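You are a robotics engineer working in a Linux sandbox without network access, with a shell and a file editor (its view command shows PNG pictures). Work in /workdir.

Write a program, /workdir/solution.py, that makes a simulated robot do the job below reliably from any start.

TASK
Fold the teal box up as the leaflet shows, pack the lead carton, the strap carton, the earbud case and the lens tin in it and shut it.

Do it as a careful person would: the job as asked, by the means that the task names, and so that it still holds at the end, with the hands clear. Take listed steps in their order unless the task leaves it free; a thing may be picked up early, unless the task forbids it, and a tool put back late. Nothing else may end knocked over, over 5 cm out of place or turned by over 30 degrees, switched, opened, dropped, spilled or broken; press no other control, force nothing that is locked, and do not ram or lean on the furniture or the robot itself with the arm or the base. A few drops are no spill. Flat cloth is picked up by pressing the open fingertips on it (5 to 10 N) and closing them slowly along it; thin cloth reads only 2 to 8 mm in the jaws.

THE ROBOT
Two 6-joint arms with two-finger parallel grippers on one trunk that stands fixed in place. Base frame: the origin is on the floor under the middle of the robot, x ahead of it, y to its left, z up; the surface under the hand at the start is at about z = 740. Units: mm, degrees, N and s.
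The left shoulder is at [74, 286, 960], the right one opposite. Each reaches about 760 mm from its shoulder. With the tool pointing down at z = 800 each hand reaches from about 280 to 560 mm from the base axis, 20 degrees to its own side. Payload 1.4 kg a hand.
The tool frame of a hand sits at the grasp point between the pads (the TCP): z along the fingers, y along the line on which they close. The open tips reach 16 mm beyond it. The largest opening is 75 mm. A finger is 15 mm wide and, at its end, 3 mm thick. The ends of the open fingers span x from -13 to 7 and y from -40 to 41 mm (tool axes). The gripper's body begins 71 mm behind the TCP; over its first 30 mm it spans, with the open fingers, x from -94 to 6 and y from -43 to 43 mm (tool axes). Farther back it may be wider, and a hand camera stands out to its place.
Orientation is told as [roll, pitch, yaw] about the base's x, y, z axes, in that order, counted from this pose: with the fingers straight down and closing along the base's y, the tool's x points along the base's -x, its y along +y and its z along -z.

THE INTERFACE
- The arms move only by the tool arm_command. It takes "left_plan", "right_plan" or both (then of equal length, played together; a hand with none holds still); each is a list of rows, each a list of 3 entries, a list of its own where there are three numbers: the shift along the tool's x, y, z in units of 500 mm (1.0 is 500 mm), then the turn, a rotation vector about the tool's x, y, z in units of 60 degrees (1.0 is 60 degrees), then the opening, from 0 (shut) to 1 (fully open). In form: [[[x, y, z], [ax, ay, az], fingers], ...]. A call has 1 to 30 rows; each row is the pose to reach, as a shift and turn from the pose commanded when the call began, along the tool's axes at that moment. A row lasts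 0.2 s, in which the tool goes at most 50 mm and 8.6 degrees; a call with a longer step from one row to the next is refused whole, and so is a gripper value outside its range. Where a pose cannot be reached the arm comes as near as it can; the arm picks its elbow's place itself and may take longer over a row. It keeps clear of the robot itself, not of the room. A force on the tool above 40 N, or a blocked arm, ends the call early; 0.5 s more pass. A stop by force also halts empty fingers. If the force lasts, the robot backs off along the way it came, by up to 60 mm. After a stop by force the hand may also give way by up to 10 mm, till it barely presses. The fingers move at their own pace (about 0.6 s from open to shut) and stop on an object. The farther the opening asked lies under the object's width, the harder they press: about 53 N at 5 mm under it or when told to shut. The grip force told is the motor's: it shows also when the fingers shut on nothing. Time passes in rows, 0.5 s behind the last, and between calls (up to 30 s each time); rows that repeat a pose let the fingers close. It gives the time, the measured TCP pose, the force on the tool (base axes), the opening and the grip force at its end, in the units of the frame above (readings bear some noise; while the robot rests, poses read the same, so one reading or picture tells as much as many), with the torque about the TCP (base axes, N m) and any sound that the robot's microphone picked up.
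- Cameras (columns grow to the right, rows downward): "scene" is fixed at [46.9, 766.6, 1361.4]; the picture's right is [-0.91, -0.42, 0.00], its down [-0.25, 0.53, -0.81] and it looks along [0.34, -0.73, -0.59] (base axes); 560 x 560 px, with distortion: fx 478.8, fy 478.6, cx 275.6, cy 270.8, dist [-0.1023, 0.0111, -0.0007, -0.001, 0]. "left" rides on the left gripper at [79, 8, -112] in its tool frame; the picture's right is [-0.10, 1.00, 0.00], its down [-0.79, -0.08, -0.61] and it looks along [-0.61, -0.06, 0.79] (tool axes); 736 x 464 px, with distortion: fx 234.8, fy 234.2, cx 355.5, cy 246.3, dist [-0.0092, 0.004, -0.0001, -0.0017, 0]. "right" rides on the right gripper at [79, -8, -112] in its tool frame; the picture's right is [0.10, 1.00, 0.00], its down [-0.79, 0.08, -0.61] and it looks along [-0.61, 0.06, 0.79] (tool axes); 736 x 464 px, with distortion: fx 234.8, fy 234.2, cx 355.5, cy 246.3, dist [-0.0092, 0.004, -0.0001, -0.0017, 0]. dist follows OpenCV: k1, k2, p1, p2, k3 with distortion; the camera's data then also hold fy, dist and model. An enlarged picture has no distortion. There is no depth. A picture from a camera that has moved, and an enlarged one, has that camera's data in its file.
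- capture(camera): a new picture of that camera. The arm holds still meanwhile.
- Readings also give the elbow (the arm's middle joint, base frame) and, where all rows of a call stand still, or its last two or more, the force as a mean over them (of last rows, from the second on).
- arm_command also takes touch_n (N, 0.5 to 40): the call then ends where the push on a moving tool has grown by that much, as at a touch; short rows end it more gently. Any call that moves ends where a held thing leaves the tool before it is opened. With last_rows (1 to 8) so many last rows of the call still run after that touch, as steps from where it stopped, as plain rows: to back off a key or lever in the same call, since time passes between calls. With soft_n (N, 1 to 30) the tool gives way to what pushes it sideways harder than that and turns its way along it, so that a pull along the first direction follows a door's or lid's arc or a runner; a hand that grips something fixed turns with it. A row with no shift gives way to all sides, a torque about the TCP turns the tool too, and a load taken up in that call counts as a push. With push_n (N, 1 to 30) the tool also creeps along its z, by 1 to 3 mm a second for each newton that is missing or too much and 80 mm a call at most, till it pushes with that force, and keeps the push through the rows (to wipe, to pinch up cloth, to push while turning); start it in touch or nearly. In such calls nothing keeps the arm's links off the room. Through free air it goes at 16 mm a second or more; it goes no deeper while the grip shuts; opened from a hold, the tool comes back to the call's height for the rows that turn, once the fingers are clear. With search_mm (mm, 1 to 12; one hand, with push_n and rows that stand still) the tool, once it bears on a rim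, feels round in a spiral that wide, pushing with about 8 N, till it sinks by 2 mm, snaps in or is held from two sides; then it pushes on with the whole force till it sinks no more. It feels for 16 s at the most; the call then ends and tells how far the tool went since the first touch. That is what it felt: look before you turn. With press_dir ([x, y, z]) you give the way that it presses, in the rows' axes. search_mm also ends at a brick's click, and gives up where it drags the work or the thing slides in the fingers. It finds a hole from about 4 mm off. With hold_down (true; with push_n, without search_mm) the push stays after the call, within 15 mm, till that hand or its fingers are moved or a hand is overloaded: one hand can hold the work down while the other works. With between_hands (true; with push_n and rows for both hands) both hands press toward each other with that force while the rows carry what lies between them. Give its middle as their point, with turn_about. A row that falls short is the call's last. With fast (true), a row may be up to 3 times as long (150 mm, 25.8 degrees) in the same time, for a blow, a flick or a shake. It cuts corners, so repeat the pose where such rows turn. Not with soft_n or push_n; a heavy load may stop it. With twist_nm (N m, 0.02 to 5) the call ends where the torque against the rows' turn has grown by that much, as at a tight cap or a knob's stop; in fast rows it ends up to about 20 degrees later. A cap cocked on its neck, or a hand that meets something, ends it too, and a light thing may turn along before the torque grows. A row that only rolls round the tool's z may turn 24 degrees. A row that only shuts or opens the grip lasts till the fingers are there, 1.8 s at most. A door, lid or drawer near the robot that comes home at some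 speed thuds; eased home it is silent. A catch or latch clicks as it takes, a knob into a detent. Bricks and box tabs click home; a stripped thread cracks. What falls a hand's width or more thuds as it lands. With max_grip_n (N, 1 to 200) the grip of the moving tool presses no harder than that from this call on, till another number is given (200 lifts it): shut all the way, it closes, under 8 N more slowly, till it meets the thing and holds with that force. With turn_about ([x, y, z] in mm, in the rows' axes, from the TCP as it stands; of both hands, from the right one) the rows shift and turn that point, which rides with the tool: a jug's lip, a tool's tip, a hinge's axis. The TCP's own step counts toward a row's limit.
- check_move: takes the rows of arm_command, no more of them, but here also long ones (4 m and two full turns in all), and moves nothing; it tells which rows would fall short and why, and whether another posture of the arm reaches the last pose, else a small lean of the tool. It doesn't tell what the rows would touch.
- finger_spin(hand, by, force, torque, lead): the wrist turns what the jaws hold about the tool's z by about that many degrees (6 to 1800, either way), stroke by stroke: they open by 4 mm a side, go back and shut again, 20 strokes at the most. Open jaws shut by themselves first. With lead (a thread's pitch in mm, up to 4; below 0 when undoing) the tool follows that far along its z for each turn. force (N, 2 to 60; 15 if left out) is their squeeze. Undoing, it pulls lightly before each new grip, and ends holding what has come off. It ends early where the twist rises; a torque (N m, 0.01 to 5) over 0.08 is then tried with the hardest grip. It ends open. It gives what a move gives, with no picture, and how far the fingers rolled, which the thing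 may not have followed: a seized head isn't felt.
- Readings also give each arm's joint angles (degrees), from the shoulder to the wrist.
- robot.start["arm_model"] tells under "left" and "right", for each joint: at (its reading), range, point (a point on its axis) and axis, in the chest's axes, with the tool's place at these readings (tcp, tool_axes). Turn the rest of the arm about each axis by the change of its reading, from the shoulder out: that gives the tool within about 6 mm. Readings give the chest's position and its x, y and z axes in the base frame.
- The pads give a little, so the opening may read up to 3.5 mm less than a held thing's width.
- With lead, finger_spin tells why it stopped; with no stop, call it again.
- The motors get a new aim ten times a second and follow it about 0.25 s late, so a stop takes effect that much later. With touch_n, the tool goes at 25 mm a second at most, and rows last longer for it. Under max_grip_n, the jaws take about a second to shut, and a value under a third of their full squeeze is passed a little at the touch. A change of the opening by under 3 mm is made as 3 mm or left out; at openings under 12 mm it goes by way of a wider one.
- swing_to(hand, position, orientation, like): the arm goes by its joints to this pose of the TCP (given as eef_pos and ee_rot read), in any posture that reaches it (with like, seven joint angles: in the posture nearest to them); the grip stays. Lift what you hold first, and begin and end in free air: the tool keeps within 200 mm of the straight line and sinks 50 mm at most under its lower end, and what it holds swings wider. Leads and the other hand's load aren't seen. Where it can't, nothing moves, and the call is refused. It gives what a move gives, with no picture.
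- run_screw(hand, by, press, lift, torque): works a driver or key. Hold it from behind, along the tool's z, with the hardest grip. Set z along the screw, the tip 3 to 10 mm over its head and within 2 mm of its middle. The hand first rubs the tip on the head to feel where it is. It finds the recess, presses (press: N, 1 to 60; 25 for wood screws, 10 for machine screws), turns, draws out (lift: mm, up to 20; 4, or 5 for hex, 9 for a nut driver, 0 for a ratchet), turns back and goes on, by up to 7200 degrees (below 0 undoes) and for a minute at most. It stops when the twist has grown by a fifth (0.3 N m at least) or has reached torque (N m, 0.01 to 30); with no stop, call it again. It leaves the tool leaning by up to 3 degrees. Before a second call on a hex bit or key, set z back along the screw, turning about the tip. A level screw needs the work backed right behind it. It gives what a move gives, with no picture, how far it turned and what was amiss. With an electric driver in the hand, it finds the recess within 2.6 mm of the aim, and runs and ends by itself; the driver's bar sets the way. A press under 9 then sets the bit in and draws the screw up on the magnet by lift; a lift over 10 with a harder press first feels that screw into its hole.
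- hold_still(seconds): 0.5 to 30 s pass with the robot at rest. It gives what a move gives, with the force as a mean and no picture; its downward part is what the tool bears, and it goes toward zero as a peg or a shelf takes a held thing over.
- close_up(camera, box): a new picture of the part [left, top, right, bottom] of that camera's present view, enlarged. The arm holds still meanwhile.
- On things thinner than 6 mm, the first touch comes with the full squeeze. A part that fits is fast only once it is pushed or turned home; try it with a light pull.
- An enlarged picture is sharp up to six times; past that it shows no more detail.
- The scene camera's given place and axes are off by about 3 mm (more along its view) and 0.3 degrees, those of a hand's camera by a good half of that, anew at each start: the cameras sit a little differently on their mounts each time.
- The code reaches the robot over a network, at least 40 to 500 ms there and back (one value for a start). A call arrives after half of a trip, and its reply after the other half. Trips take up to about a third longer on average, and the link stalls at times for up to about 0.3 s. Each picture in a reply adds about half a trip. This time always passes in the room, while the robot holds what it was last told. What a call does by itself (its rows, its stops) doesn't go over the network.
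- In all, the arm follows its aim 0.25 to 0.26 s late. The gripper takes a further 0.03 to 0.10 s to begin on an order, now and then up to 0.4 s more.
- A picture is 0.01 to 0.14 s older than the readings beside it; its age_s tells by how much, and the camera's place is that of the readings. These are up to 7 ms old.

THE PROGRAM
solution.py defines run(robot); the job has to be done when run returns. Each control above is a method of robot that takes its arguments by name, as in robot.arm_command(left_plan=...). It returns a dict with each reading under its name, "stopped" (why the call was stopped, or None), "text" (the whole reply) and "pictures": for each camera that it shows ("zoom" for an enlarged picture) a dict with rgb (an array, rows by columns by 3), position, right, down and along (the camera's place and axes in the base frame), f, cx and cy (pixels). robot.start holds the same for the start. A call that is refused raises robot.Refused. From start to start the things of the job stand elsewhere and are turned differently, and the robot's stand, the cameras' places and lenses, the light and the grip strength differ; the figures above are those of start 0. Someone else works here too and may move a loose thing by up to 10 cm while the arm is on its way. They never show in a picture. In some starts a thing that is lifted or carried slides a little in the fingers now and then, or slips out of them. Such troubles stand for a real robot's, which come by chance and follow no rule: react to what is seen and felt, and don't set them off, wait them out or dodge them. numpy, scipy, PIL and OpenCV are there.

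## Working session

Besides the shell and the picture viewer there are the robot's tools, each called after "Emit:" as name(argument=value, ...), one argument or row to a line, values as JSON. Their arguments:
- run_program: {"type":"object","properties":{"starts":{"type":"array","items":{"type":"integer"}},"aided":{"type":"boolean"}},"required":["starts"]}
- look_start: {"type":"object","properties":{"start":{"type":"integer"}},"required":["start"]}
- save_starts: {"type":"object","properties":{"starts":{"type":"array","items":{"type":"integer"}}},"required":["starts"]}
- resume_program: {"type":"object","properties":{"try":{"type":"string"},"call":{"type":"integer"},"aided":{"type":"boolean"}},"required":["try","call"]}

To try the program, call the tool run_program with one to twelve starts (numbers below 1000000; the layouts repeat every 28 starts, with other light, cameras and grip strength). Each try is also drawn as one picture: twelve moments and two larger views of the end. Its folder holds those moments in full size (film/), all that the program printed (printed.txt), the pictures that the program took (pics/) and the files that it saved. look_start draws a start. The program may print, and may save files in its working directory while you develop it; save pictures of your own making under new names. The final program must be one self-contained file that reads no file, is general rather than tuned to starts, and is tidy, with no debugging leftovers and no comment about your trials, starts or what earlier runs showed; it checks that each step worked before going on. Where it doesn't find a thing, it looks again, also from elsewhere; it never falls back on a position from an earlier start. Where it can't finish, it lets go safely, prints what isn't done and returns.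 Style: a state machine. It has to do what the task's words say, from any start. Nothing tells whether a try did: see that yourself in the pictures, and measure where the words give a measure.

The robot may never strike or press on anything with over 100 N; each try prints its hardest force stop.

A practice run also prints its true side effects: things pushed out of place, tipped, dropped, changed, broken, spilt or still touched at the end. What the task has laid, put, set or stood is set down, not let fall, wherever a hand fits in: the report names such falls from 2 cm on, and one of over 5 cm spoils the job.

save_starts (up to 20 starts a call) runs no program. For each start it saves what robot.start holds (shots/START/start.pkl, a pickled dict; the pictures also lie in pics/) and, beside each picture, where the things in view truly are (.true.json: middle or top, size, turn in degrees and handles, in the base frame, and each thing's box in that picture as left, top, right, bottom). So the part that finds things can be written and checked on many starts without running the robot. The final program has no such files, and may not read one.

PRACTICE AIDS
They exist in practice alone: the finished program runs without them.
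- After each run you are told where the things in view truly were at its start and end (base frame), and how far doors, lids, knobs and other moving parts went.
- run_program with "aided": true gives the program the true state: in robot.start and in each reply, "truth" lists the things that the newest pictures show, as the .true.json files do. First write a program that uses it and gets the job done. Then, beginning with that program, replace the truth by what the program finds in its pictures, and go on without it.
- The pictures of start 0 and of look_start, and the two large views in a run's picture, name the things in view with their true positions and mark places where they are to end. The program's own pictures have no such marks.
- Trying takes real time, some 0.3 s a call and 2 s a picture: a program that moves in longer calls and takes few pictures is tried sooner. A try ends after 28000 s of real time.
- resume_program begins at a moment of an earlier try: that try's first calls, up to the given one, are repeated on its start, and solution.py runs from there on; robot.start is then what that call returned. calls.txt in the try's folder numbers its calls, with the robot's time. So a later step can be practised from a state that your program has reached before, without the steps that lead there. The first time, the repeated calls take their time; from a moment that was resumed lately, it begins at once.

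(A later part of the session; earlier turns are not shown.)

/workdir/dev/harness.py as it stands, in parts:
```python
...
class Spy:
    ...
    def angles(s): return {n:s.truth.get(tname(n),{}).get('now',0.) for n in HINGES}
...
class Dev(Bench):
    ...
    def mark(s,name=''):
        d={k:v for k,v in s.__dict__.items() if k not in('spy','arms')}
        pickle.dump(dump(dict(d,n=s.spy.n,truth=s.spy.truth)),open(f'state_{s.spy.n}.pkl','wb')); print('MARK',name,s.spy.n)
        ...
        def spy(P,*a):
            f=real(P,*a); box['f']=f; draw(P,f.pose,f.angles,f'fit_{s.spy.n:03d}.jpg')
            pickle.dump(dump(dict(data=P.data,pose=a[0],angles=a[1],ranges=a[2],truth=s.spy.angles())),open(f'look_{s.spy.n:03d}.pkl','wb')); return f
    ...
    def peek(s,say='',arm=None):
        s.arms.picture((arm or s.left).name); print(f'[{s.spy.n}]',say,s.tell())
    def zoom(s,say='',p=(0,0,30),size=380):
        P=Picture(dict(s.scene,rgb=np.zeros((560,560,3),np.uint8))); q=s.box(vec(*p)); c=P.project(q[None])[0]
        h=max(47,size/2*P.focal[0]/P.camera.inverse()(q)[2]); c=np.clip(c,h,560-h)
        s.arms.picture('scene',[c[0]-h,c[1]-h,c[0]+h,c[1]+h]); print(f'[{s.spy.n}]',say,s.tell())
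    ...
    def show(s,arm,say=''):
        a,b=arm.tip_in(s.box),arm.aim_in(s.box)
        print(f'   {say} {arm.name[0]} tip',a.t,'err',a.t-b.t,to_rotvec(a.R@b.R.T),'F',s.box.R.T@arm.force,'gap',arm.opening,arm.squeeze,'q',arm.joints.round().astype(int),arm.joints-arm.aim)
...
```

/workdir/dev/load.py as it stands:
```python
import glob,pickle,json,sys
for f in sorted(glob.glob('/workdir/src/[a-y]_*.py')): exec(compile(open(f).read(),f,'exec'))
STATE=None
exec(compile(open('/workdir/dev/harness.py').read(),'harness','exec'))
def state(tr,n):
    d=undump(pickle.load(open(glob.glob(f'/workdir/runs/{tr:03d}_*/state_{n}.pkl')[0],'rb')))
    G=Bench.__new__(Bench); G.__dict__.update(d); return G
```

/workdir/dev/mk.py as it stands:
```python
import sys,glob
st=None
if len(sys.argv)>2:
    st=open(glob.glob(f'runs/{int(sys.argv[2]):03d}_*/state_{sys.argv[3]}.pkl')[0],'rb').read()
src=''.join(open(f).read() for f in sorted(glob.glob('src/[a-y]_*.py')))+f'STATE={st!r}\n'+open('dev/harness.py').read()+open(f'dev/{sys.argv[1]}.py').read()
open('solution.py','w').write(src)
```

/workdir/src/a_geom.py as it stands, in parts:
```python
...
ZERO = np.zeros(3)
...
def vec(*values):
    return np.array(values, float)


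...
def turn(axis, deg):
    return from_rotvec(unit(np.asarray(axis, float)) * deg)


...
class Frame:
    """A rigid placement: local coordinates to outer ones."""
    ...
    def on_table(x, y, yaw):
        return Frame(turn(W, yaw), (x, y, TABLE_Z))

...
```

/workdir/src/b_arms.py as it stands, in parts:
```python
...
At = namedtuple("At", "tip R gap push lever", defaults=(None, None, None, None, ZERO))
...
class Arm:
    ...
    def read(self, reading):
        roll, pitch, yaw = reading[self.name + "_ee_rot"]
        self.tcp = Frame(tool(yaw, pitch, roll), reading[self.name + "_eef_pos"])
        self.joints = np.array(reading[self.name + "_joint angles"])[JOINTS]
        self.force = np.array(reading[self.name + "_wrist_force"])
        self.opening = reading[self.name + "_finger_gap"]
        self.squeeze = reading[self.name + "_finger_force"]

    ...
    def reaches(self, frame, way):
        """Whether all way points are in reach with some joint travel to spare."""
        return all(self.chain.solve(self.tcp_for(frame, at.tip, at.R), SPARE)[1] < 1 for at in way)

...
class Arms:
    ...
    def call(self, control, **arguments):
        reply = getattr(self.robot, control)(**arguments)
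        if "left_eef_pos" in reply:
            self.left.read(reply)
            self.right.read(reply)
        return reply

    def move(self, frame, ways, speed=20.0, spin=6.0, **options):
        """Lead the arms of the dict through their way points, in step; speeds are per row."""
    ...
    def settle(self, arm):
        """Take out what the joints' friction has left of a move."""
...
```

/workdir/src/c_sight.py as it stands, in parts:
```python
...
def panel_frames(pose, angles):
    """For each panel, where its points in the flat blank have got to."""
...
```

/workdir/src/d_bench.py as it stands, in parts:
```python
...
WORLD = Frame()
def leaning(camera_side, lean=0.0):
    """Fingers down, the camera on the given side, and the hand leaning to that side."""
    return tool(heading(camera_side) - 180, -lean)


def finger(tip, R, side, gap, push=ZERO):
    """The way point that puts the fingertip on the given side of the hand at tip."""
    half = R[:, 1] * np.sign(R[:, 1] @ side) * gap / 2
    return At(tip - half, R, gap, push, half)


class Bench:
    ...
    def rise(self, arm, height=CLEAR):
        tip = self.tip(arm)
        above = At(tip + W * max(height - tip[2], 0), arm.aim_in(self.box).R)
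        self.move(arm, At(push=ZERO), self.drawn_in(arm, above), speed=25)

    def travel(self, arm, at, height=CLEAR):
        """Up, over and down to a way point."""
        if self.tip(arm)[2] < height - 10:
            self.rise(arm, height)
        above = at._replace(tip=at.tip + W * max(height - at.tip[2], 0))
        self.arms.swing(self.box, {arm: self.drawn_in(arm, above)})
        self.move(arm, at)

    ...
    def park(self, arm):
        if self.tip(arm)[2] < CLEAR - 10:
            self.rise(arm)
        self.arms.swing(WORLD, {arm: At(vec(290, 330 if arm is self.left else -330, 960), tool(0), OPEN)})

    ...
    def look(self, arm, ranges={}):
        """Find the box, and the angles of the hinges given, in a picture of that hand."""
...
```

Emit:
resume_program(
  try="069_start26",
  call=312,
  aided=true,
)

```text
start 26: the program ran to its end; ended at 627 s after 23 calls; force stops 1, the hardest at 40 N; side effects: order box inner is still touched; picture: runs/071_start26/film.png
truly, at the start (base frame, mm): teal box middle [451.0, 101.0, 741.0], turned 1.0 degrees; lead carton middle [348.0, -240.0, 750.0], turned 31.0 degrees; teal box inside top [451.0, 102.0, 743.0], turned 1.0 degrees; strap carton middle [307.0, -84.0, 748.0], turned 18.0 degrees; earbud case middle [502.0, -375.0, 750.0], turned 60.0 degrees; lens tin middle [497.0, -198.0, 749.0], turned 52.0 degrees; teal box left front ear middle [331.0, -5.0, 741.0], turned to -0.0 degrees (shut 90.0, open 0.0); teal box left side middle [328.0, 98.0, 741.0], turned to 0.0 degrees (shut 90.0, open 0.0); teal box front wall middle [454.0, -3.0, 741.0], turned to -0.0 degrees (shut 90.0, open 0.0); teal box left back ear middle [326.0, 200.0, 741.0], turned to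 0.0 degrees (shut 90.0, open 0.0); teal box wall top middle [455.0, -32.0, 741.0], turned to -0.0 degrees (shut 90.0, open 0.0); teal box inner wall middle [455.0, -62.0, 741.0], turned to -0.0 degrees (shut 90.0, open 0.0); teal box back wall middle [449.0, 204.0, 741.0], turned to -0.0 degrees (shut 90.0, open 0.0); yellow lead middle [337.0, -535.0, 742.0]; small yellow plug middle [457.0, -511.0, 744.0], turned -90.0 degrees; teal box left lid wing middle [334.0, 302.0, 741.0], turned to 0.0 degrees (shut 90.0, open 0.0)
truly, at the end (base frame, mm): teal box middle [334.0, -2.0, 742.0], turned -9.0 degrees; lead carton middle [348.0, -240.0, 750.0], turned 31.0 degrees; teal box inside top [335.0, 0.0, 743.0], turned -9.0 degrees; strap carton middle [234.0, -187.0, 748.0], turned -9.0 degrees; earbud case middle [502.0, -375.0, 750.0], turned 60.0 degrees; lens tin middle [497.0, -198.0, 749.0], turned 52.0 degrees; teal box inner wall middle [325.0, -59.0, 781.0], turned to 98.3 degrees (shut 90.0, open 0.0); teal box wall top middle [322.0, -79.0, 797.0], turned to 42.5 degrees (shut 90.0, open 0.0); teal box front wall middle [322.0, -79.0, 768.0], turned to 86.3 degrees (shut 90.0, open 0.0); teal box left front ear middle [256.0, -64.0, 769.0], turned to 89.3 degrees (shut 90.0, open 0.0); teal box right front ear middle [390.0, -85.0, 769.0], turned to 89.3 degrees (shut 90.0, open 0.0); teal box right side middle [431.0, -17.0, 768.0], turned to 88.2 degrees (shut 90.0, open 0.0); teal box left side middle [238.0, 13.0, 768.0], turned to 88.4 degrees (shut 90.0, open 0.0); teal box right back ear middle [414.0, 63.0, 769.0], turned to 83.2 degrees (shut 90.0, open 0.0); teal box left back ear middle [279.0, 82.0, 769.0], turned to 87.5 degrees (shut 90.0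, open 0.0); teal box back wall middle [350.0, 100.0, 742.0], turned to -0.0 degrees (shut 90.0, open 0.0)
truly, parts that move: teal box left front ear turns from 90 (shut) to 0 (open) degrees: -0 at the start, -0 to 90 on the way, 89.3 at the end; teal box left side turns from 90 (shut) to 0 (open) degrees: 0 at the start, 0 to 88.4 on the way, 88.4 at the end; teal box front wall turns from 90 (shut) to 0 (open) degrees: -0 at the start, -0 to 90.6 on the way, 86.3 at the end; teal box left back ear turns from 90 (shut) to 0 (open) degrees: 0 at the start, 0 to 87.7 on the way, 87.5 at the end; teal box wall top turns from 90 (shut) to 0 (open) degrees: -0 at the start, -0 to 58.5 on the way, 42.5 at the end; teal box inner wall turns from 90 (shut) to 0 (open) degrees: -0 at the start, -0 to 123.2 on the way, 98.3 at the end; teal box back wall turns from 90 (shut) to 0 (open) degrees: -0 at the start, -0.7 to 0.2 on the way, -0 at the end; teal box left lid wing turns from 90 (shut) to 0 (open) degrees: 0 at the start, 0 to 0 on the way, 0 at the end
[320]  front=90 top=58 inner=122 LS=88 LFE=90 LBE=88 RS=88 RFE=90 RBE=83 [336   9 742] -9.0 
MARK  320
[322] press 5 [] front=90 top=58 inner=121 LS=88 LFE=90 LBE=88 RS=88 RFE=90 RBE=83 [336   9 742] -9.0 
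    l tip [ 73.5 -64.   56.6] err [ 1.5  8.  -4.4] [1.8 0.3 1.2] F [0.7 3.5 7. ] gap 0.0 42.8 q [31 51 83 27 50 32] [-0.5 -0.2  0.5  0.7  1.6  0. ]
[324] press 15 [] front=90 top=58 inner=121 LS=88 LFE=90 LBE=88 RS=88 RFE=90 RBE=83 [336   8 742] -9.0 
    l tip [ 73.4 -62.5  53.8] err [ 1.4  9.5 -7.2] [2.3 0.4 1.3] F [-2.   3.8 18.9] gap 0.0 42.4 q [31 51 83 27 51 32] [-0.5 -0.   0.5  0.8  2.1  0. ]
a move ended early: stopped in row 5 (left hand): the force on the tool passed its limit at 40 N (the readings are from after the stop); the commanded pose is now the measured one
[326] press 25 [] front=90 top=58 inner=121 LS=88 LFE=90 LBE=88 RS=88 RFE=90 RBE=83 [336   8 742] -9.0 
    l tip [ 75.6 -56.4  38.2] err [-0.1  0.  -0.1] [ 0. -0.  0.] F [-0.1 -1.2  0.1] gap 0.0 0.1 q [31 52 83 26 53 31] [0. 0. 0. 0. 0. 0.]
[328] press 33 [] front=90 top=58 inner=121 LS=88 LFE=90 LBE=88 RS=88 RFE=90 RBE=83 [336   8 741] -9.0 
    l tip [ 75.  -55.   34.1] err [  3.   17.  -26.9] [ 5.8 -0.5  1.6] F [-0.5  1.6 13.5] gap 0.0 0.0 q [32 52 83 27 54 30] [-0.4  1.4  0.7  0.3  5.5 -1. ]
[329]  front=90 top=58 inner=121 LS=88 LFE=90 LBE=88 RS=88 RFE=90 RBE=83 [336   8 741] -9.0 
[331] [] front=90 top=58 inner=121 LS=88 LFE=90 LBE=88 RS=88 RFE=90 RBE=83 [336   8 742] -9.0 
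MARK  331
[333] off [] front=90 top=58 inner=121 LS=88 LFE=90 LBE=88 RS=88 RFE=90 RBE=83 [336   8 742] -9.0 
    l tip [ 71.1 -47.4  84.7] err [-0.9  2.6 -5.3] [1.5 0.2 0.4] F [ 3.4 -2.2 -0.7] gap 0.0 0.0 q [30 47 83 33 49 28] [ 0.1  0.1  0.2  0.3  1.5 -0. ]
[335] open [] front=86 top=42 inner=98 LS=88 LFE=89 LBE=88 RS=88 RFE=89 RBE=83 [334  -2 742] -9.0 
    r tip [ -0.1 -72.3  24.1] err [7.9 0.7 4.1] [ 0.  -1.4 -2.1] F [-0.2 -0.1  0.5] gap 40.0 0.0 q [ 41  30 113  29  98  50] [-0.4 -0.4 -0.5  0.2  1.2  1.6]
```

```bash
cd /workdir; cat > dev/e31.py <<'E'
def snd(G): return [l for l in G.spy.last['text'].splitlines() if 'sound' in l.lower() or 'click' in l]
def run(robot):
    G=Dev(robot); R=G.right; L=G.left
    def mv(arm,say,*w,**o):
        try: G.move(arm,*w,**o)
        except Trouble as e: print(e)
        s=snd(G); G.peek(f'{say} {s}',R); G.show(arm)
    Rf=turn(U,-45)@leaning(-U,0)
    G.show(L)
    G.move(L,At(vec(72,-80,66),Rf)); G.arms.settle(L); 
    mv(R,'loose',*[At(gap=12.)]*3)
    for f in (4,12,20,28):
        mv(L,f'press {f}',At(vec(72,-80,58),Rf,push=-W*f-V*f*.2),At(),At(),At(),speed=3)
        if f==4: G.peek('',L); G.zoom(p=(72,-75,55),size=100)
    G.arms.call('hold_still',seconds=4); G.peek(str(snd(G)),R); G.mark()
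    mv(R,'pinch',*[At(gap=0.)]*4)
    mv(L,'off',At(push=ZERO),At(vec(72,-50,90)))
    mv(R,'open',*[At(gap=40.)]*3)
E
python3 dev/mk.py e31 71 320
```

```text
(no output)
```

Emit:
resume_program(
  try="071_start26",
  call=320,
  aided=true,
)

```text
start 26: the program ran to its end; ended at 631 s after 22 calls; force stops 0; side effects: order box front is still touched; order box inner is still touched; picture: runs/072_start26/film.png
truly, at the start (base frame, mm): teal box middle [451.0, 101.0, 741.0], turned 1.0 degrees; lead carton middle [348.0, -240.0, 750.0], turned 31.0 degrees; teal box inside top [451.0, 102.0, 743.0], turned 1.0 degrees; strap carton middle [307.0, -84.0, 748.0], turned 18.0 degrees; earbud case middle [502.0, -375.0, 750.0], turned 60.0 degrees; lens tin middle [497.0, -198.0, 749.0], turned 52.0 degrees; teal box left front ear middle [331.0, -5.0, 741.0], turned to -0.0 degrees (shut 90.0, open 0.0); teal box left side middle [328.0, 98.0, 741.0], turned to 0.0 degrees (shut 90.0, open 0.0); teal box front wall middle [454.0, -3.0, 741.0], turned to -0.0 degrees (shut 90.0, open 0.0); teal box left back ear middle [326.0, 200.0, 741.0], turned to 0.0 degrees (shut 90.0, open 0.0); teal box wall top middle [455.0, -32.0, 741.0], turned to -0.0 degrees (shut 90.0, open 0.0); teal box inner wall middle [455.0, -62.0, 741.0], turned to -0.0 degrees (shut 90.0, open 0.0); teal box back wall middle [449.0, 204.0, 741.0], turned to -0.0 degrees (shut 90.0, open 0.0); yellow lead middle [337.0, -535.0, 742.0]; small yellow plug middle [457.0, -511.0, 744.0], turned -90.0 degrees; teal box left lid wing middle [334.0, 302.0, 741.0], turned to 0.0 degrees (shut 90.0, open 0.0)
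truly, at the end (base frame, mm): teal box middle [326.0, -13.0, 742.0], turned -9.0 degrees; lead carton middle [348.0, -240.0, 750.0], turned 31.0 degrees; teal box inside top [326.0, -12.0, 743.0], turned -9.0 degrees; strap carton middle [234.0, -187.0, 748.0], turned -9.0 degrees; earbud case middle [502.0, -375.0, 750.0], turned 60.0 degrees; lens tin middle [497.0, -198.0, 749.0], turned 52.0 degrees; teal box inner wall middle [318.0, -71.0, 780.0], turned to 99.8 degrees (shut 90.0, open 0.0); teal box front wall middle [315.0, -90.0, 768.0], turned to 86.7 degrees (shut 90.0, open 0.0); teal box wall top middle [315.0, -90.0, 797.0], turned to 42.3 degrees (shut 90.0, open 0.0); teal box left front ear middle [248.0, -76.0, 769.0], turned to 89.3 degrees (shut 90.0, open 0.0); teal box right side middle [423.0, -28.0, 768.0], turned to 88.1 degrees (shut 90.0, open 0.0); teal box right front ear middle [383.0, -96.0, 769.0], turned to 89.3 degrees (shut 90.0, open 0.0); teal box right back ear middle [405.0, 53.0, 769.0], turned to 83.0 degrees (shut 90.0, open 0.0); teal box left side middle [230.0, 1.0, 768.0], turned to 88.5 degrees (shut 90.0, open 0.0); teal box left back ear middle [270.0, 71.0, 769.0], turned to 87.4 degrees (shut 90.0, open 0.0); teal box back wall middle [342.0, 89.0, 741.0], turned to 0.0 degrees (shut 90.0, open 0.0)
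truly, parts that move: teal box left front ear turns from 90 (shut) to 0 (open) degrees: -0 at the start, -0 to 90 on the way, 89.3 at the end; teal box left side turns from 90 (shut) to 0 (open) degrees: 0 at the start, 0 to 88.5 on the way, 88.5 at the end; teal box front wall turns from 90 (shut) to 0 (open) degrees: -0 at the start, -0 to 90.6 on the way, 86.7 at the end; teal box left back ear turns from 90 (shut) to 0 (open) degrees: 0 at the start, 0 to 87.7 on the way, 87.4 at the end; teal box wall top turns from 90 (shut) to 0 (open) degrees: -0 at the start, -0 to 58.2 on the way, 42.3 at the end; teal box inner wall turns from 90 (shut) to 0 (open) degrees: -0 at the start, -0 to 123.2 on the way, 99.8 at the end; teal box back wall turns from 90 (shut) to 0 (open) degrees: -0 at the start, -0.7 to 0.3 on the way, 0 at the end; teal box left lid wing turns from 90 (shut) to 0 (open) degrees: 0 at the start, 0 to 0 on the way, 0 at the end
0.4]
[324] loose [] front=90 top=54 inner=122 LS=88 LFE=90 LBE=88 RS=88 RFE=90 RBE=83 [330  -6 741] -10.0 
    r tip [ -7.4 -84.5  20.4] err [  0.6 -11.5   0.4] [-2.2 -0.2 -3. ] F [-1.9 -5.3  3.4] gap 11.0 8.8 q [ 41  30 114  31  99  51] [-0.6 -0.3  0.4  1.8  1.8  2.3]
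[326] press 4 [] front=90 top=57 inner=120 LS=88 LFE=90 LBE=88 RS=88 RFE=90 RBE=83 [330  -4 741] -9.0 
    l tip [ 69.9 -74.7  51.5] err [-2.   5.3 -6.5] [1.3 0.7 0.5] F [0.2 1.6 3.8] gap 0.0 43.0 q [33 52 82 26 50 32] [-0.2  0.1  0.6  0.6  1.  -0.2]
[327]  front=90 top=57 inner=120 LS=88 LFE=90 LBE=88 RS=88 RBE=83 [330  -4 741] -9.0 
[328]  front=90 top=57 inner=120 LS=88 LFE=90 LBE=88 RS=88 RFE=90 RBE=83 [330  -4 741] -9.0 
[330] press 12 [] front=90 top=56 inner=121 LS=88 LFE=90 LBE=87 RS=88 RFE=90 RBE=83 [326  -8 742] -9.0 
    l tip [ 65.8 -72.5  35.6] err [ -6.2   7.5 -22.4] [2.7 1.7 0.7] F [0.2 2.4 9.9] gap 0.0 42.9 q [33 54 82 26 51 32] [ 0.1  1.7  1.  -0.   1.9 -0.1]
[332] press 20 [] front=90 top=57 inner=121 LS=88 LFE=90 LBE=87 RS=88 RFE=90 RBE=83 [326  -8 742] -9.0 
    l tip [ 65.4 -71.9  33.7] err [ -6.6   8.1 -24.3] [2.8 1.3 0.5] F [-2.1  5.4 18.3] gap 0.0 42.9 q [33 54 83 25 51 32] [ 0.1  1.6  1.6 -0.7  2.1 -0.4]
[334] press 28 [] front=90 top=57 inner=120 LS=88 LFE=90 LBE=87 RS=88 RFE=90 RBE=83 [326  -8 742] -9.0 
    l tip [ 65.2 -72.   33.4] err [ -6.8   8.  -24.6] [2.8 1.2 0.5] F [-2.2  4.7 18.6] gap 0.0 42.4 q [33 54 83 25 51 32] [ 0.1  1.6  1.6 -0.7  2.1 -0.4]
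[336] [] front=90 top=57 inner=120 LS=88 LFE=90 LBE=87 RS=88 RFE=90 RBE=83 [326  -8 742] -9.0 
MARK  336
[338] pinch [] front=91 top=58 inner=122 LS=88 LFE=90 LBE=87 RS=88 RFE=90 RBE=83 [326  -8 742] -9.0 
    r tip [-12.6 -88.7  11.1] err [ -4.6 -15.7  -8.9] [-3.1  1.  -2.4] F [-0.4 -5.1  3.5] gap 9.0 57.1 q [ 41  31 114  30  98  51] [-0.5  1.1  0.8  1.3  1.4  1.7]
a move ended early: left hand out of reach, approached as far as the arm can: row 9 (row 9: the arm would meet the other arm; short by 9.0 mm and 0.0 degrees)
[340] off [] front=90 top=58 inner=122 LS=88 LFE=90 LBE=87 RS=88 RFE=90 RBE=83 [328   1 742] -9.0 
    l tip [ 69.7 -54.9  78.9] err [-0.2 -0.2  0.1] [-0.  -0.1  0. ] F [ 2.5 -0.6 -2.1] gap 0.0 43.1 q [30 48 82 31 48 29] [0. 0. 0. 0. 0. 0.]
[342] open [] front=87 top=42 inner=100 LS=88 LFE=89 LBE=87 RS=88 RFE=89 RBE=83 [326 -13 742] -9.0 
    r tip [-10.3 -81.2  11.6] err [-2.3 -8.2 -8.4] [-1.5  0.5 -2.1] F [-0.8 -1.7  0.6] gap 40.5 0.7 q [ 41  31 114  29  98  50] [-0.4  1.   0.8 -0.1  0.7  1.6]
```

```bash
cd /workdir; ls runs/072_start26/pics | head -30; python3 - <<'E'
import cv2,glob,numpy as np
a=cv2.imread(sorted(glob.glob('runs/072_start26/pics/*left.png'))[-1]); z=cv2.imread(sorted(glob.glob('runs/072_start26/pics/*zoom.png'))[-1]); r=cv2.imread(sorted(glob.glob('runs/072_start26/pics/*right.png'))[-6])
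f=cv2.resize(cv2.imread(sorted(glob.glob('runs/071_start26/fit*.jpg'))[-1]),(736,464),interpolation=cv2.INTER_AREA)
im=np.vstack([np.hstack([a,r]),np.hstack([f,np.pad(cv2.resize(z,(464,464)),((0,0),(0,272),(0,0)))])])
cv2.imwrite('tmp/a.png',((im/255.)**.75*255).astype(np.uint8))
E
```

```text
380_left.json
380_left.png
384_right.json
384_right.png
386_right.json
386_right.png
387_left.json
387_left.png
388_zoom.json
388_zoom.png
390_right.json
390_right.png
393_right.json
393_right.png
395_right.json
395_right.png
397_right.json
397_right.png
399_right.json
399_right.png
401_right.json
401_right.png
403_right.json
403_right.png
```

View /workdir/tmp/a.png

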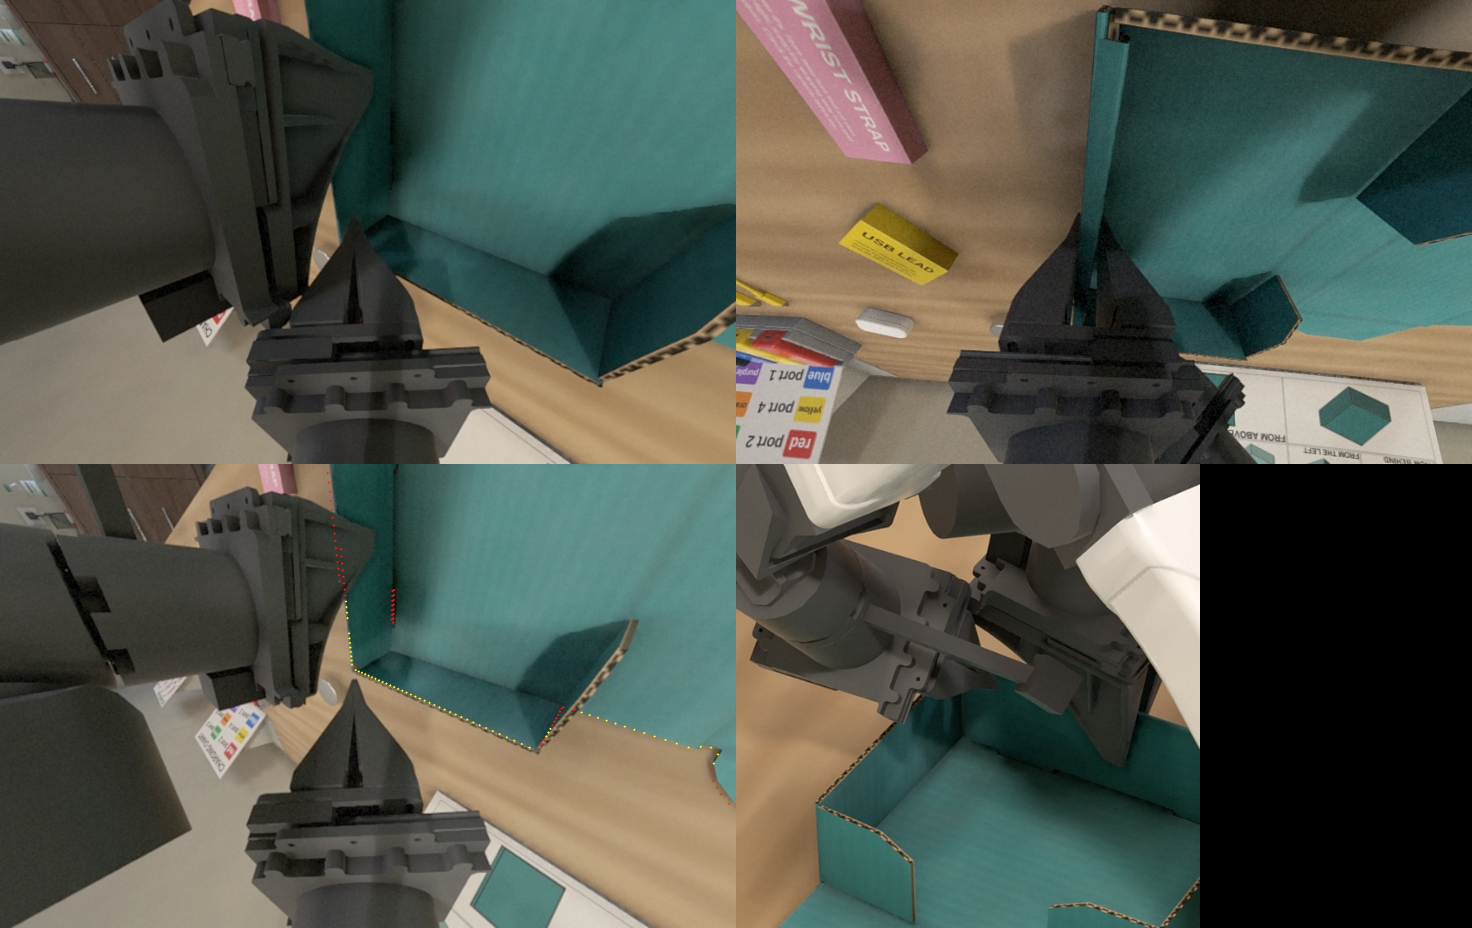

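```bash
cd /workdir; cat > dev/t14.py <<'E'
exec(open('/workdir/dev/load.py').read())
G=state(61,214); R=G.right; L=G.left; R.error=Frame(); L.error=Frame()
for name,arm,cam in (('R -u',R,-U),('R +u',R,U),('L -u',L,-U),('L +u',L,U)):
 print(name)
 for cx in (340,370,400,430):
  for yaw in (-30,-10,10):
    row=[]
    for cy in (-20,20,60,100):
        G.box=Frame.on_table(cx,cy,yaw)
        s=''
        for lean in (-20,-26,-32):
            ok=arm.reaches(G.box,[At(cam*65+vec(0,-73,h),leaning(cam,lean)) for h in (15,60)])
            s+='x' if ok else '-'
        row.append(s)
    if 'x' in ''.join(row): print(' ',cx,yaw,row)
E
python3 dev/t14.py
```

```text
R -u
  340 -30 ['xxx', 'xxx', 'xxx', 'xxx']
  340 -10 ['xxx', 'xxx', 'xxx', 'xxx']
  340 10 ['xxx', 'xx-', 'xx-', 'x--']
  370 -30 ['xxx', 'xxx', 'xxx', 'xxx']
  370 -10 ['xxx', 'xxx', 'xxx', 'xx-']
  370 10 ['xx-', 'xx-', 'x--', '---']
  400 -30 ['xxx', 'xxx', 'xxx', 'xxx']
  400 -10 ['xxx', 'xxx', 'xx-', '---']
  400 10 ['x--', 'x--', '---', '---']
  430 -30 ['xxx', 'xxx', 'xxx', 'x--']
  430 -10 ['xx-', 'x--', '---', '---']
  430 10 ['x--', '---', '---', '---']
R +u
  340 -30 ['xxx', 'xxx', 'xxx', 'xxx']
  370 -30 ['xxx', 'xxx', 'xxx', 'xxx']
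  400 -30 ['xxx', 'xxx', 'xxx', 'xxx']
  430 -30 ['-xx', 'xxx', 'xxx', 'xxx']
L -u
  340 -30 ['---', 'x--', 'xx-', 'xxx']
  340 -10 ['---', 'x--', 'xx-', 'xxx']
  340 10 ['---', 'x--', 'xxx', 'xxx']
  370 -30 ['---', '---', 'x--', 'xx-']
  370 -10 ['---', '---', 'x--', 'xx-']
  370 10 ['---', '---', 'x--', 'xx-']
  400 -30 ['---', '---', 'x--', 'x--']
  400 -10 ['---', '---', '---', 'x--']
  400 10 ['---', '---', '---', 'x--']
  430 -30 ['---', '---', '---', 'x--']
L +u
  340 10 ['--x', '---', '---', '---']
```

```bash
cd /workdir; cat > dev/e32.py <<'E'
def snd(G): return [l for l in G.spy.last['text'].splitlines() if 'sound' in l.lower() or 'click' in l]
def run(robot):
    G=Dev(robot); R=G.right; L=G.left; arm=R
    G.angles.update(front=49,top=5,inner=32); U0=-65; LEAN=-25
    def mv(say,*w,**o):
        try: G.move(R,*w,**o)
        except Trouble as e: print(e)
        s=snd(G); G.peek(f'{say} {s}',R); G.show(R)
    def at(a,t,i,r,tilt,gap,N,off=0,lean=-10):
        fr=panel_frames(WORLD,{**G.angles,'front':a,'top':t,'inner':i})['inner']
        n=fr.R@-W
        return finger(fr(vec(U0,-136.3-r,0))+n*(off+1.5),turn(-U,-tilt)@leaning(G.near,lean),V,gap,-n*N)
    a,t,i=(G.angles[k] for k in('front','top','inner'))
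    G.travel(R,at(a,t,i,60,20,56,0,15)); G.look(R)
    G.move(R,at(a,t,i,38,20,56,0,12)); G.arms.settle(R)
    w=[(a,t,i,38,20,56,0),(62,6,40,38,20,56,1.5),(75,8,50,38,20,56,3),(83,11,62,38,20,56,3),(88,15,75,38,20,56,4),(90,15,95,38,15,52,5),(90,15,110,39,8,46,6),(90,18,125,41,0,40,6)]
    mv('rolled',*[at(*x) for x in w],speed=5,spin=3)
    Rf=leaning(G.near,LEAN)
    mv('pinch',At(vec(U0,-66,26),Rf,30.,-W*5),At(vec(U0,-73.4,26),Rf,0.,ZERO),At(),At(),At(),At(),speed=4)
    G.arms.call('hold_still',seconds=3); G.mark()
    mv('loose',*[At(gap=13.)]*3)
    lever=Rf@vec(-85,0,-87)
    for f in (10,20,30):
        mv(f'press {f}',At(vec(U0,-73.4,15),Rf,push=-W*f,lever=lever),At(),At(),At(),speed=3)
    G.zoom(p=(0,-70,40),size=240); G.mark()
    mv('pinch',*[At(gap=0.)]*5); G.arms.call('hold_still',seconds=3); G.peek(str(snd(G)),R)
    mv('open',At(push=ZERO),*[At(gap=40.)]*3)
E
python3 dev/mk.py e32 65 294
```

```text
(no output)
```

Emit:
resume_program(
  try="065_start26",
  call=294,
  aided=true,
)

```text
start 26: the program ran to its end; ended at 602 s after 26 calls; force stops 0; side effects: order box is still touched; order box roll is still touched; picture: runs/073_start26/film.png
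truly, at the start (base frame, mm): teal box middle [451.0, 101.0, 741.0], turned 1.0 degrees; lead carton middle [348.0, -240.0, 750.0], turned 31.0 degrees; teal box inside top [451.0, 102.0, 743.0], turned 1.0 degrees; strap carton middle [307.0, -84.0, 748.0], turned 18.0 degrees; earbud case middle [502.0, -375.0, 750.0], turned 60.0 degrees; lens tin middle [497.0, -198.0, 749.0], turned 52.0 degrees; teal box left front ear middle [331.0, -5.0, 741.0], turned to -0.0 degrees (shut 90.0, open 0.0); teal box left side middle [328.0, 98.0, 741.0], turned to 0.0 degrees (shut 90.0, open 0.0); teal box front wall middle [454.0, -3.0, 741.0], turned to -0.0 degrees (shut 90.0, open 0.0); teal box left back ear middle [326.0, 200.0, 741.0], turned to 0.0 degrees (shut 90.0, open 0.0); teal box wall top middle [455.0, -32.0, 741.0], turned to -0.0 degrees (shut 90.0, open 0.0); teal box inner wall middle [455.0, -62.0, 741.0], turned to -0.0 degrees (shut 90.0, open 0.0); teal box back wall middle [449.0, 204.0, 741.0], turned to -0.0 degrees (shut 90.0, open 0.0); yellow lead middle [337.0, -535.0, 742.0]; small yellow plug middle [457.0, -511.0, 744.0], turned -90.0 degrees; teal box left lid wing middle [334.0, 302.0, 741.0], turned to 0.0 degrees (shut 90.0, open 0.0)
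truly, at the end (base frame, mm): teal box middle [377.0, 3.0, 741.0], turned -7.0 degrees; lead carton middle [348.0, -240.0, 750.0], turned 31.0 degrees; teal box inside top [378.0, 5.0, 743.0], turned -7.0 degrees; strap carton middle [234.0, -187.0, 748.0], turned -9.0 degrees; earbud case middle [502.0, -375.0, 750.0], turned 60.0 degrees; lens tin middle [497.0, -198.0, 749.0], turned 52.0 degrees; teal box left front ear middle [301.0, -60.0, 769.0], turned to 90.3 degrees (shut 90.0, open 0.0); teal box back wall middle [391.0, 106.0, 742.0], turned to 0.3 degrees (shut 90.0, open 0.0); teal box front wall middle [367.0, -72.0, 768.0], turned to 90.5 degrees (shut 90.0, open 0.0); teal box wall top middle [368.0, -69.0, 795.0], turned to 73.6 degrees (shut 90.0, open 0.0); teal box inner wall middle [368.0, -65.0, 770.0], turned to 105.3 degrees (shut 90.0, open 0.0); teal box left back ear middle [320.0, 86.0, 769.0], turned to 87.7 degrees (shut 90.0, open 0.0); teal box right back ear middle [455.0, 71.0, 769.0], turned to 83.4 degrees (shut 90.0, open 0.0); teal box left side middle [281.0, 16.0, 768.0], turned to 88.5 degrees (shut 90.0, open 0.0); teal box right side middle [474.0, -9.0, 768.0], turned to 88.5 degrees (shut 90.0, open 0.0); teal box right front ear middle [435.0, -78.0, 769.0], turned to 90.2 degrees (shut 90.0, open 0.0)
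truly, parts that move: teal box left front ear turns from 90 (shut) to 0 (open) degrees: -0 at the start, -0 to 90.3 on the way, 90.3 at the end; teal box left side turns from 90 (shut) to 0 (open) degrees: 0 at the start, 0 to 88.5 on the way, 88.5 at the end; teal box front wall turns from 90 (shut) to 0 (open) degrees: -0 at the start, -0 to 90.6 on the way, 90.5 at the end; teal box left back ear turns from 90 (shut) to 0 (open) degrees: 0 at the start, 0 to 87.8 on the way, 87.7 at the end; teal box wall top turns from 90 (shut) to 0 (open) degrees: -0 at the start, -0 to 73.6 on the way, 73.6 at the end; teal box inner wall turns from 90 (shut) to 0 (open) degrees: -0 at the start, -0 to 124.2 on the way, 105.3 at the end; teal box back wall turns from 90 (shut) to 0 (open) degrees: -0 at the start, -0 to 0.4 on the way, 0.3 at the end; teal box left lid wing turns from 90 (shut) to 0 (open) degrees: 0 at the start, 0 to 0 on the way, 0 at the end
[302] rolled [] front=89 top=17 inner=110 LS=88 LFE=90 LBE=88 RS=83 RBE=84 [377   4 741] -7.0 
    r tip [-64.8 -69.8  39.5] err [ 0.2 -2.1  9.9] [-0.   0.7 -0.2] F [-1.6  0.7  8.3] gap 39.5 1.5 q [36 40 97 50 82 44] [-0.5 -1.  -0.7  2.3 -0.5 -0.3]
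[304] pinch [] front=90 top=32 inner=120 LS=88 LFE=90 LBE=88 RS=86 RFE=90 RBE=84 [377   4 741] -7.0 
    r tip [-64.2 -70.5  40.1] err [ 0.9  2.9 14.1] [ 1.9  0.8 -0.1] F [ 0.6 -0.4  4.1] gap 15.5 56.9 q [32 51 82 65 72 36] [-0.5 -1.5 -0.5  1.7 -1.6 -0.9]
MARK  305
[307] loose [] front=90 top=42 inner=123 LS=88 LFE=90 LBE=88 RS=88 RFE=90 RBE=84 [377   4 741] -7.0 
    r tip [-63.6 -72.1  39.1] err [ 1.4  1.3 13.1] [ 1.1  0.5 -0.4] F [ 1.  -0.7  2.9] gap 12.0 6.5 q [32 51 83 65 72 36] [-0.5 -1.5 -0.3  1.6 -1.  -0.5]
[309] press 10 [] front=90 top=50 inner=122 LS=88 LFE=90 LBE=88 RS=88 RFE=90 RBE=83 [377   4 741] -7.0 
    r tip [-67.6 -72.5  25.3] err [-2.6  0.9 10.3] [ 1.2  2.  -1. ] F [ 1.4  1.  15.7] gap 12.0 5.4 q [32 53 83 63 71 37] [-0.7 -0.6 -0.3  1.9 -2.2 -0.5]
[311] press 20 [] front=90 top=70 inner=107 LS=88 LFE=90 LBE=88 RS=88 RFE=90 RBE=83 [377   4 741] -7.0 
    r tip [-68.3 -75.2  19.6] err [-3.3 -1.8  4.6] [ 0.3  1.5 -0.3] F [ 0.1  0.3 22.8] gap 11.2 1.1 q [32 54 83 63 72 37] [-0.4 -0.2  0.1  1.2 -1.1 -0.5]
[313] press 30 [] front=90 top=69 inner=108 LS=88 LFE=90 LBE=88 RS=88 RFE=90 RBE=83 [377   4 741] -7.0 
    r tip [-70.3 -77.8  14.9] err [-5.3 -4.4 -0.1] [-0.5  1.8 -0.2] F [-0.9  0.5 31.1] gap 14.2 0.1 q [32 55 83 63 72 37] [-0.3  0.6  0.1  1.2 -0.7 -0.5]
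[314]  front=90 top=69 inner=108 LS=88 LFE=90 LBE=88 RS=88 RFE=90 RBE=83 [377   4 741] -7.0 
MARK  314
[316] pinch [] front=90 top=70 inner=110 LS=88 LFE=90 LBE=88 RS=88 RFE=90 RBE=83 [377   4 741] -7.0 
    r tip [-70.2 -77.7  14.8] err [-5.2 -4.3 -0.2] [-0.3  1.9  0.4] F [ 0.4  2.  32.3] gap 8.5 57.1 q [32 55 83 63 72 36] [-0.2  0.7  0.   1.2 -0.7 -0.9]
[318] [] front=90 top=70 inner=110 LS=88 LFE=90 LBE=88 RS=88 RFE=90 RBE=83 [377   3 741] -7.0 
[320] open [] front=90 top=74 inner=105 LS=88 LFE=90 LBE=88 RS=88 RFE=90 RBE=83 [377   3 741] -7.0 
    r tip [-67.  -84.7  23.8] err [ -2.  -11.3   8.8] [-2.3  1.4 -0.6] F [ 1.2 -0.5  7.9] gap 39.2 0.0 q [32 53 83 65 74 37] [-0.8 -0.6 -0.1  3.3  0.9  0. ]
```

```bash
cd /workdir; grep -il click runs/073_start26/* runs/07[0-2]*/*.txt 2>/dev/null; cat > dev/e33.py <<'E'
def run(robot):
    G=Dev(robot); R=G.right; L=G.left
    Rf=leaning(G.near,-25); U0=-65
    G.move(R,*[At(gap=13.)]*2); print(G.spy.last['text']); print(G.spy.last.keys())
    G.move(R,At(vec(U0,-73.4,22),Rf,push=ZERO),At(gap=24.),At(),At(vec(U0,-73.4,90))); G.peek('up',R)
    G.rise(L); G.park(L); G.arms.call('hold_still',seconds=10)
    G.angles.update(front=90,top=80,inner=100); G.look(R,{'inner':(60,120)}); G.park(R); G.zoom(p=(0,-70,30),size=240); G.mark()
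E
python3 dev/mk.py e33 73 314
```

```text
runs/073_start26/solution.py
```

Emit:
resume_program(
  try="073_start26",
  call=314,
  aided=true,
)

```text
start 26: the program ran to its end; ended at 621 s after 10 calls; force stops 0; side effects: none; picture: runs/074_start26/film.png
truly, at the start (base frame, mm): teal box middle [451.0, 101.0, 741.0], turned 1.0 degrees; lead carton middle [348.0, -240.0, 750.0], turned 31.0 degrees; teal box inside top [451.0, 102.0, 743.0], turned 1.0 degrees; strap carton middle [307.0, -84.0, 748.0], turned 18.0 degrees; earbud case middle [502.0, -375.0, 750.0], turned 60.0 degrees; lens tin middle [497.0, -198.0, 749.0], turned 52.0 degrees; teal box left front ear middle [331.0, -5.0, 741.0], turned to -0.0 degrees (shut 90.0, open 0.0); teal box left side middle [328.0, 98.0, 741.0], turned to 0.0 degrees (shut 90.0, open 0.0); teal box front wall middle [454.0, -3.0, 741.0], turned to -0.0 degrees (shut 90.0, open 0.0); teal box left back ear middle [326.0, 200.0, 741.0], turned to 0.0 degrees (shut 90.0, open 0.0); teal box wall top middle [455.0, -32.0, 741.0], turned to -0.0 degrees (shut 90.0, open 0.0); teal box inner wall middle [455.0, -62.0, 741.0], turned to -0.0 degrees (shut 90.0, open 0.0); teal box back wall middle [449.0, 204.0, 741.0], turned to -0.0 degrees (shut 90.0, open 0.0); yellow lead middle [337.0, -535.0, 742.0]; small yellow plug middle [457.0, -511.0, 744.0], turned -90.0 degrees; teal box left lid wing middle [334.0, 302.0, 741.0], turned to 0.0 degrees (shut 90.0, open 0.0)
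truly, at the end (base frame, mm): teal box middle [377.0, 3.0, 741.0], turned -7.0 degrees; lead carton middle [348.0, -240.0, 750.0], turned 31.0 degrees; teal box inside top [378.0, 5.0, 743.0], turned -7.0 degrees; strap carton middle [234.0, -187.0, 748.0], turned -9.0 degrees; earbud case middle [502.0, -375.0, 750.0], turned 60.0 degrees; lens tin middle [497.0, -198.0, 749.0], turned 52.0 degrees; teal box left lid wing middle [292.0, 221.0, 742.0], turned to 0.2 degrees (shut 90.0, open 0.0); teal box lid flap middle [415.0, 296.0, 742.0], turned to 0.1 degrees (shut 90.0, open 0.0); teal box lid middle [403.0, 203.0, 742.0], turned to -0.4 degrees (shut 90.0, open 0.0); yellow lead middle [337.0, -535.0, 742.0]; teal box left back ear middle [320.0, 86.0, 769.0], turned to 87.7 degrees (shut 90.0, open 0.0); teal box wall top middle [363.0, -105.0, 787.0], turned to 38.2 degrees (shut 90.0, open 0.0); small yellow plug middle [457.0, -511.0, 744.0], turned -90.0 degrees; teal box inner wall middle [367.0, -80.0, 798.0], turned to 72.8 degrees (shut 90.0, open 0.0); teal box back wall middle [391.0, 106.0, 742.0], turned to 0.3 degrees (shut 90.0, open 0.0); teal box front wall middle [366.0, -89.0, 763.0], turned to 52.0 degrees (shut 90.0, open 0.0)
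truly, parts that move: teal box left front ear turns from 90 (shut) to 0 (open) degrees: -0 at the start, -0 to 90 on the way, 88.3 at the end; teal box left side turns from 90 (shut) to 0 (open) degrees: 0 at the start, 0 to 88.3 on the way, 88.3 at the end; teal box front wall turns from 90 (shut) to 0 (open) degrees: -0 at the start, -0 to 90.6 on the way, 52 at the end; teal box left back ear turns from 90 (shut) to 0 (open) degrees: 0 at the start, 0 to 87.8 on the way, 87.7 at the end; teal box wall top turns from 90 (shut) to 0 (open) degrees: -0 at the start, -0 to 69.7 on the way, 38.2 at the end; teal box inner wall turns from 90 (shut) to 0 (open) degrees: -0 at the start, -0 to 124.2 on the way, 72.8 at the end; teal box back wall turns from 90 (shut) to 0 (open) degrees: -0 at the start, -0 to 0.4 on the way, 0.3 at the end; teal box left lid wing turns from 90 (shut) to 0 (open) degrees: 0 at the start, 0 to 0.2 on the way, 0.2 at the end
clock: 594.1
left_eef_pos: [379.5, 75.9, 756.1]
left_ee_rot: [-2.5, -30.7, -94.7]
left_wrist_force: [0.4, 2.5, 22.2]
left_mean force: [0.25, 1.4, 22.02]
left_wrist_torque: [-0.06, -0.03, -0.01]
left_finger_gap: 0.0
left_finger_force: 42.9
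left_joint angles: [28.3, 37.4, 0.0, 110.4, 21.4, 61.0, -64.4]
left_elbow: [218.9, 215.0, 1170.2]
right_eef_pos: [301.4, -59.7, 773.4]
right_ee_rot: [1.2, 26.7, -7.5]
right_wrist_force: [-1.1, -0.3, 32.0]
right_mean force: [-0.89, -0.07, 31.68]
right_wrist_torque: [-0.29, -3.46, -0.14]
right_finger_gap: 14.2
right_finger_force: 0.1
right_joint angles: [32.1, 54.6, 0.0, 83.3, 62.6, 72.4, 36.6]
right_elbow: [259.0, -175.0, 1113.0]
right joints allow a turn about the tool's z of: [80.0, -160.0]
chest position: [-0.5, -0.0, 960.0]
chest axes: [[1.0, 0.0, 0.0007], [0.0, 1.0, -0.0001], [-0.0007, 0.0001, 1.0]]
dict_keys(['stopped', 'text', 'clock', 'left_eef_pos', 'left_ee_rot', 'left_wrist_force', 'left_mean force', 'left_wrist_torque', 'left_finger_gap', 'left_finger_force', 'left_joint angles', 'left_elbow', 'right_eef_pos', 'right_ee_rot', 'right_wrist_force', 'right_mean force', 'right_wrist_torque', 'right_finger_gap', 'right_finger_force', 'right_joint angles', 'right_elbow', "right joints allow a turn about the tool's z of", 'chest position', 'chest axes', 'truth', 'pictures'])
[317] up front=52 top=38 inner=73 LS=88 LFE=88 LBE=88 RS=88 RFE=86 RBE=83 [377   3 741] -7.0 
[321] r 158 0.72 inner=100 | true front=52 top=38 inner=73 LS=88 LFE=88 LBE=88 RS=88 RFE=86 RBE=83 [377   3 741] -7.0 
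[324]  front=52 top=38 inner=73 LBE=88 [377   3 741] -7.0 
MARK  324
```

```bash
cd /workdir; cat > dev/e33.py <<'E'
def snd(G): return [l for l in G.spy.last['text'].splitlines() if ':' not in l or not any(l.startswith(k) for k in ('left','right','chest','clock'))]
def run(robot):
    G=Dev(robot); R=G.right; L=G.left
    def mv(say,*w,**o):
        try: G.move(R,*w,**o)
        except Trouble as e: print(e)
        s=snd(G); k=[k for k in G.spy.last if not k.startswith(('left','right','chest'))]; G.peek(f'{say} {s} {k}',R); G.show(R)
    Rf=leaning(G.near,-25); U0=-65
    mv('pinch',*[At(gap=0.)]*5)
    mv('loose',*[At(gap=13.)]*5)
    mv('pinch',*[At(gap=0.)]*5)
    mv('loose',*[At(gap=13.)]*5)
    G.move(R,At(vec(U0,-73.4,22),Rf,push=ZERO),At(gap=24.),At(),At(vec(U0,-73.4,90))); G.peek('up',R)
    G.rise(L); G.park(L); G.arms.call('hold_still',seconds=10)
    G.angles.update(front=90,top=80,inner=100); G.look(R,{'inner':(60,120)}); G.park(R); G.zoom(p=(0,-70,30),size=240); G.mark()
E
python3 dev/mk.py e33 73 314
```

```text
(no output)
```

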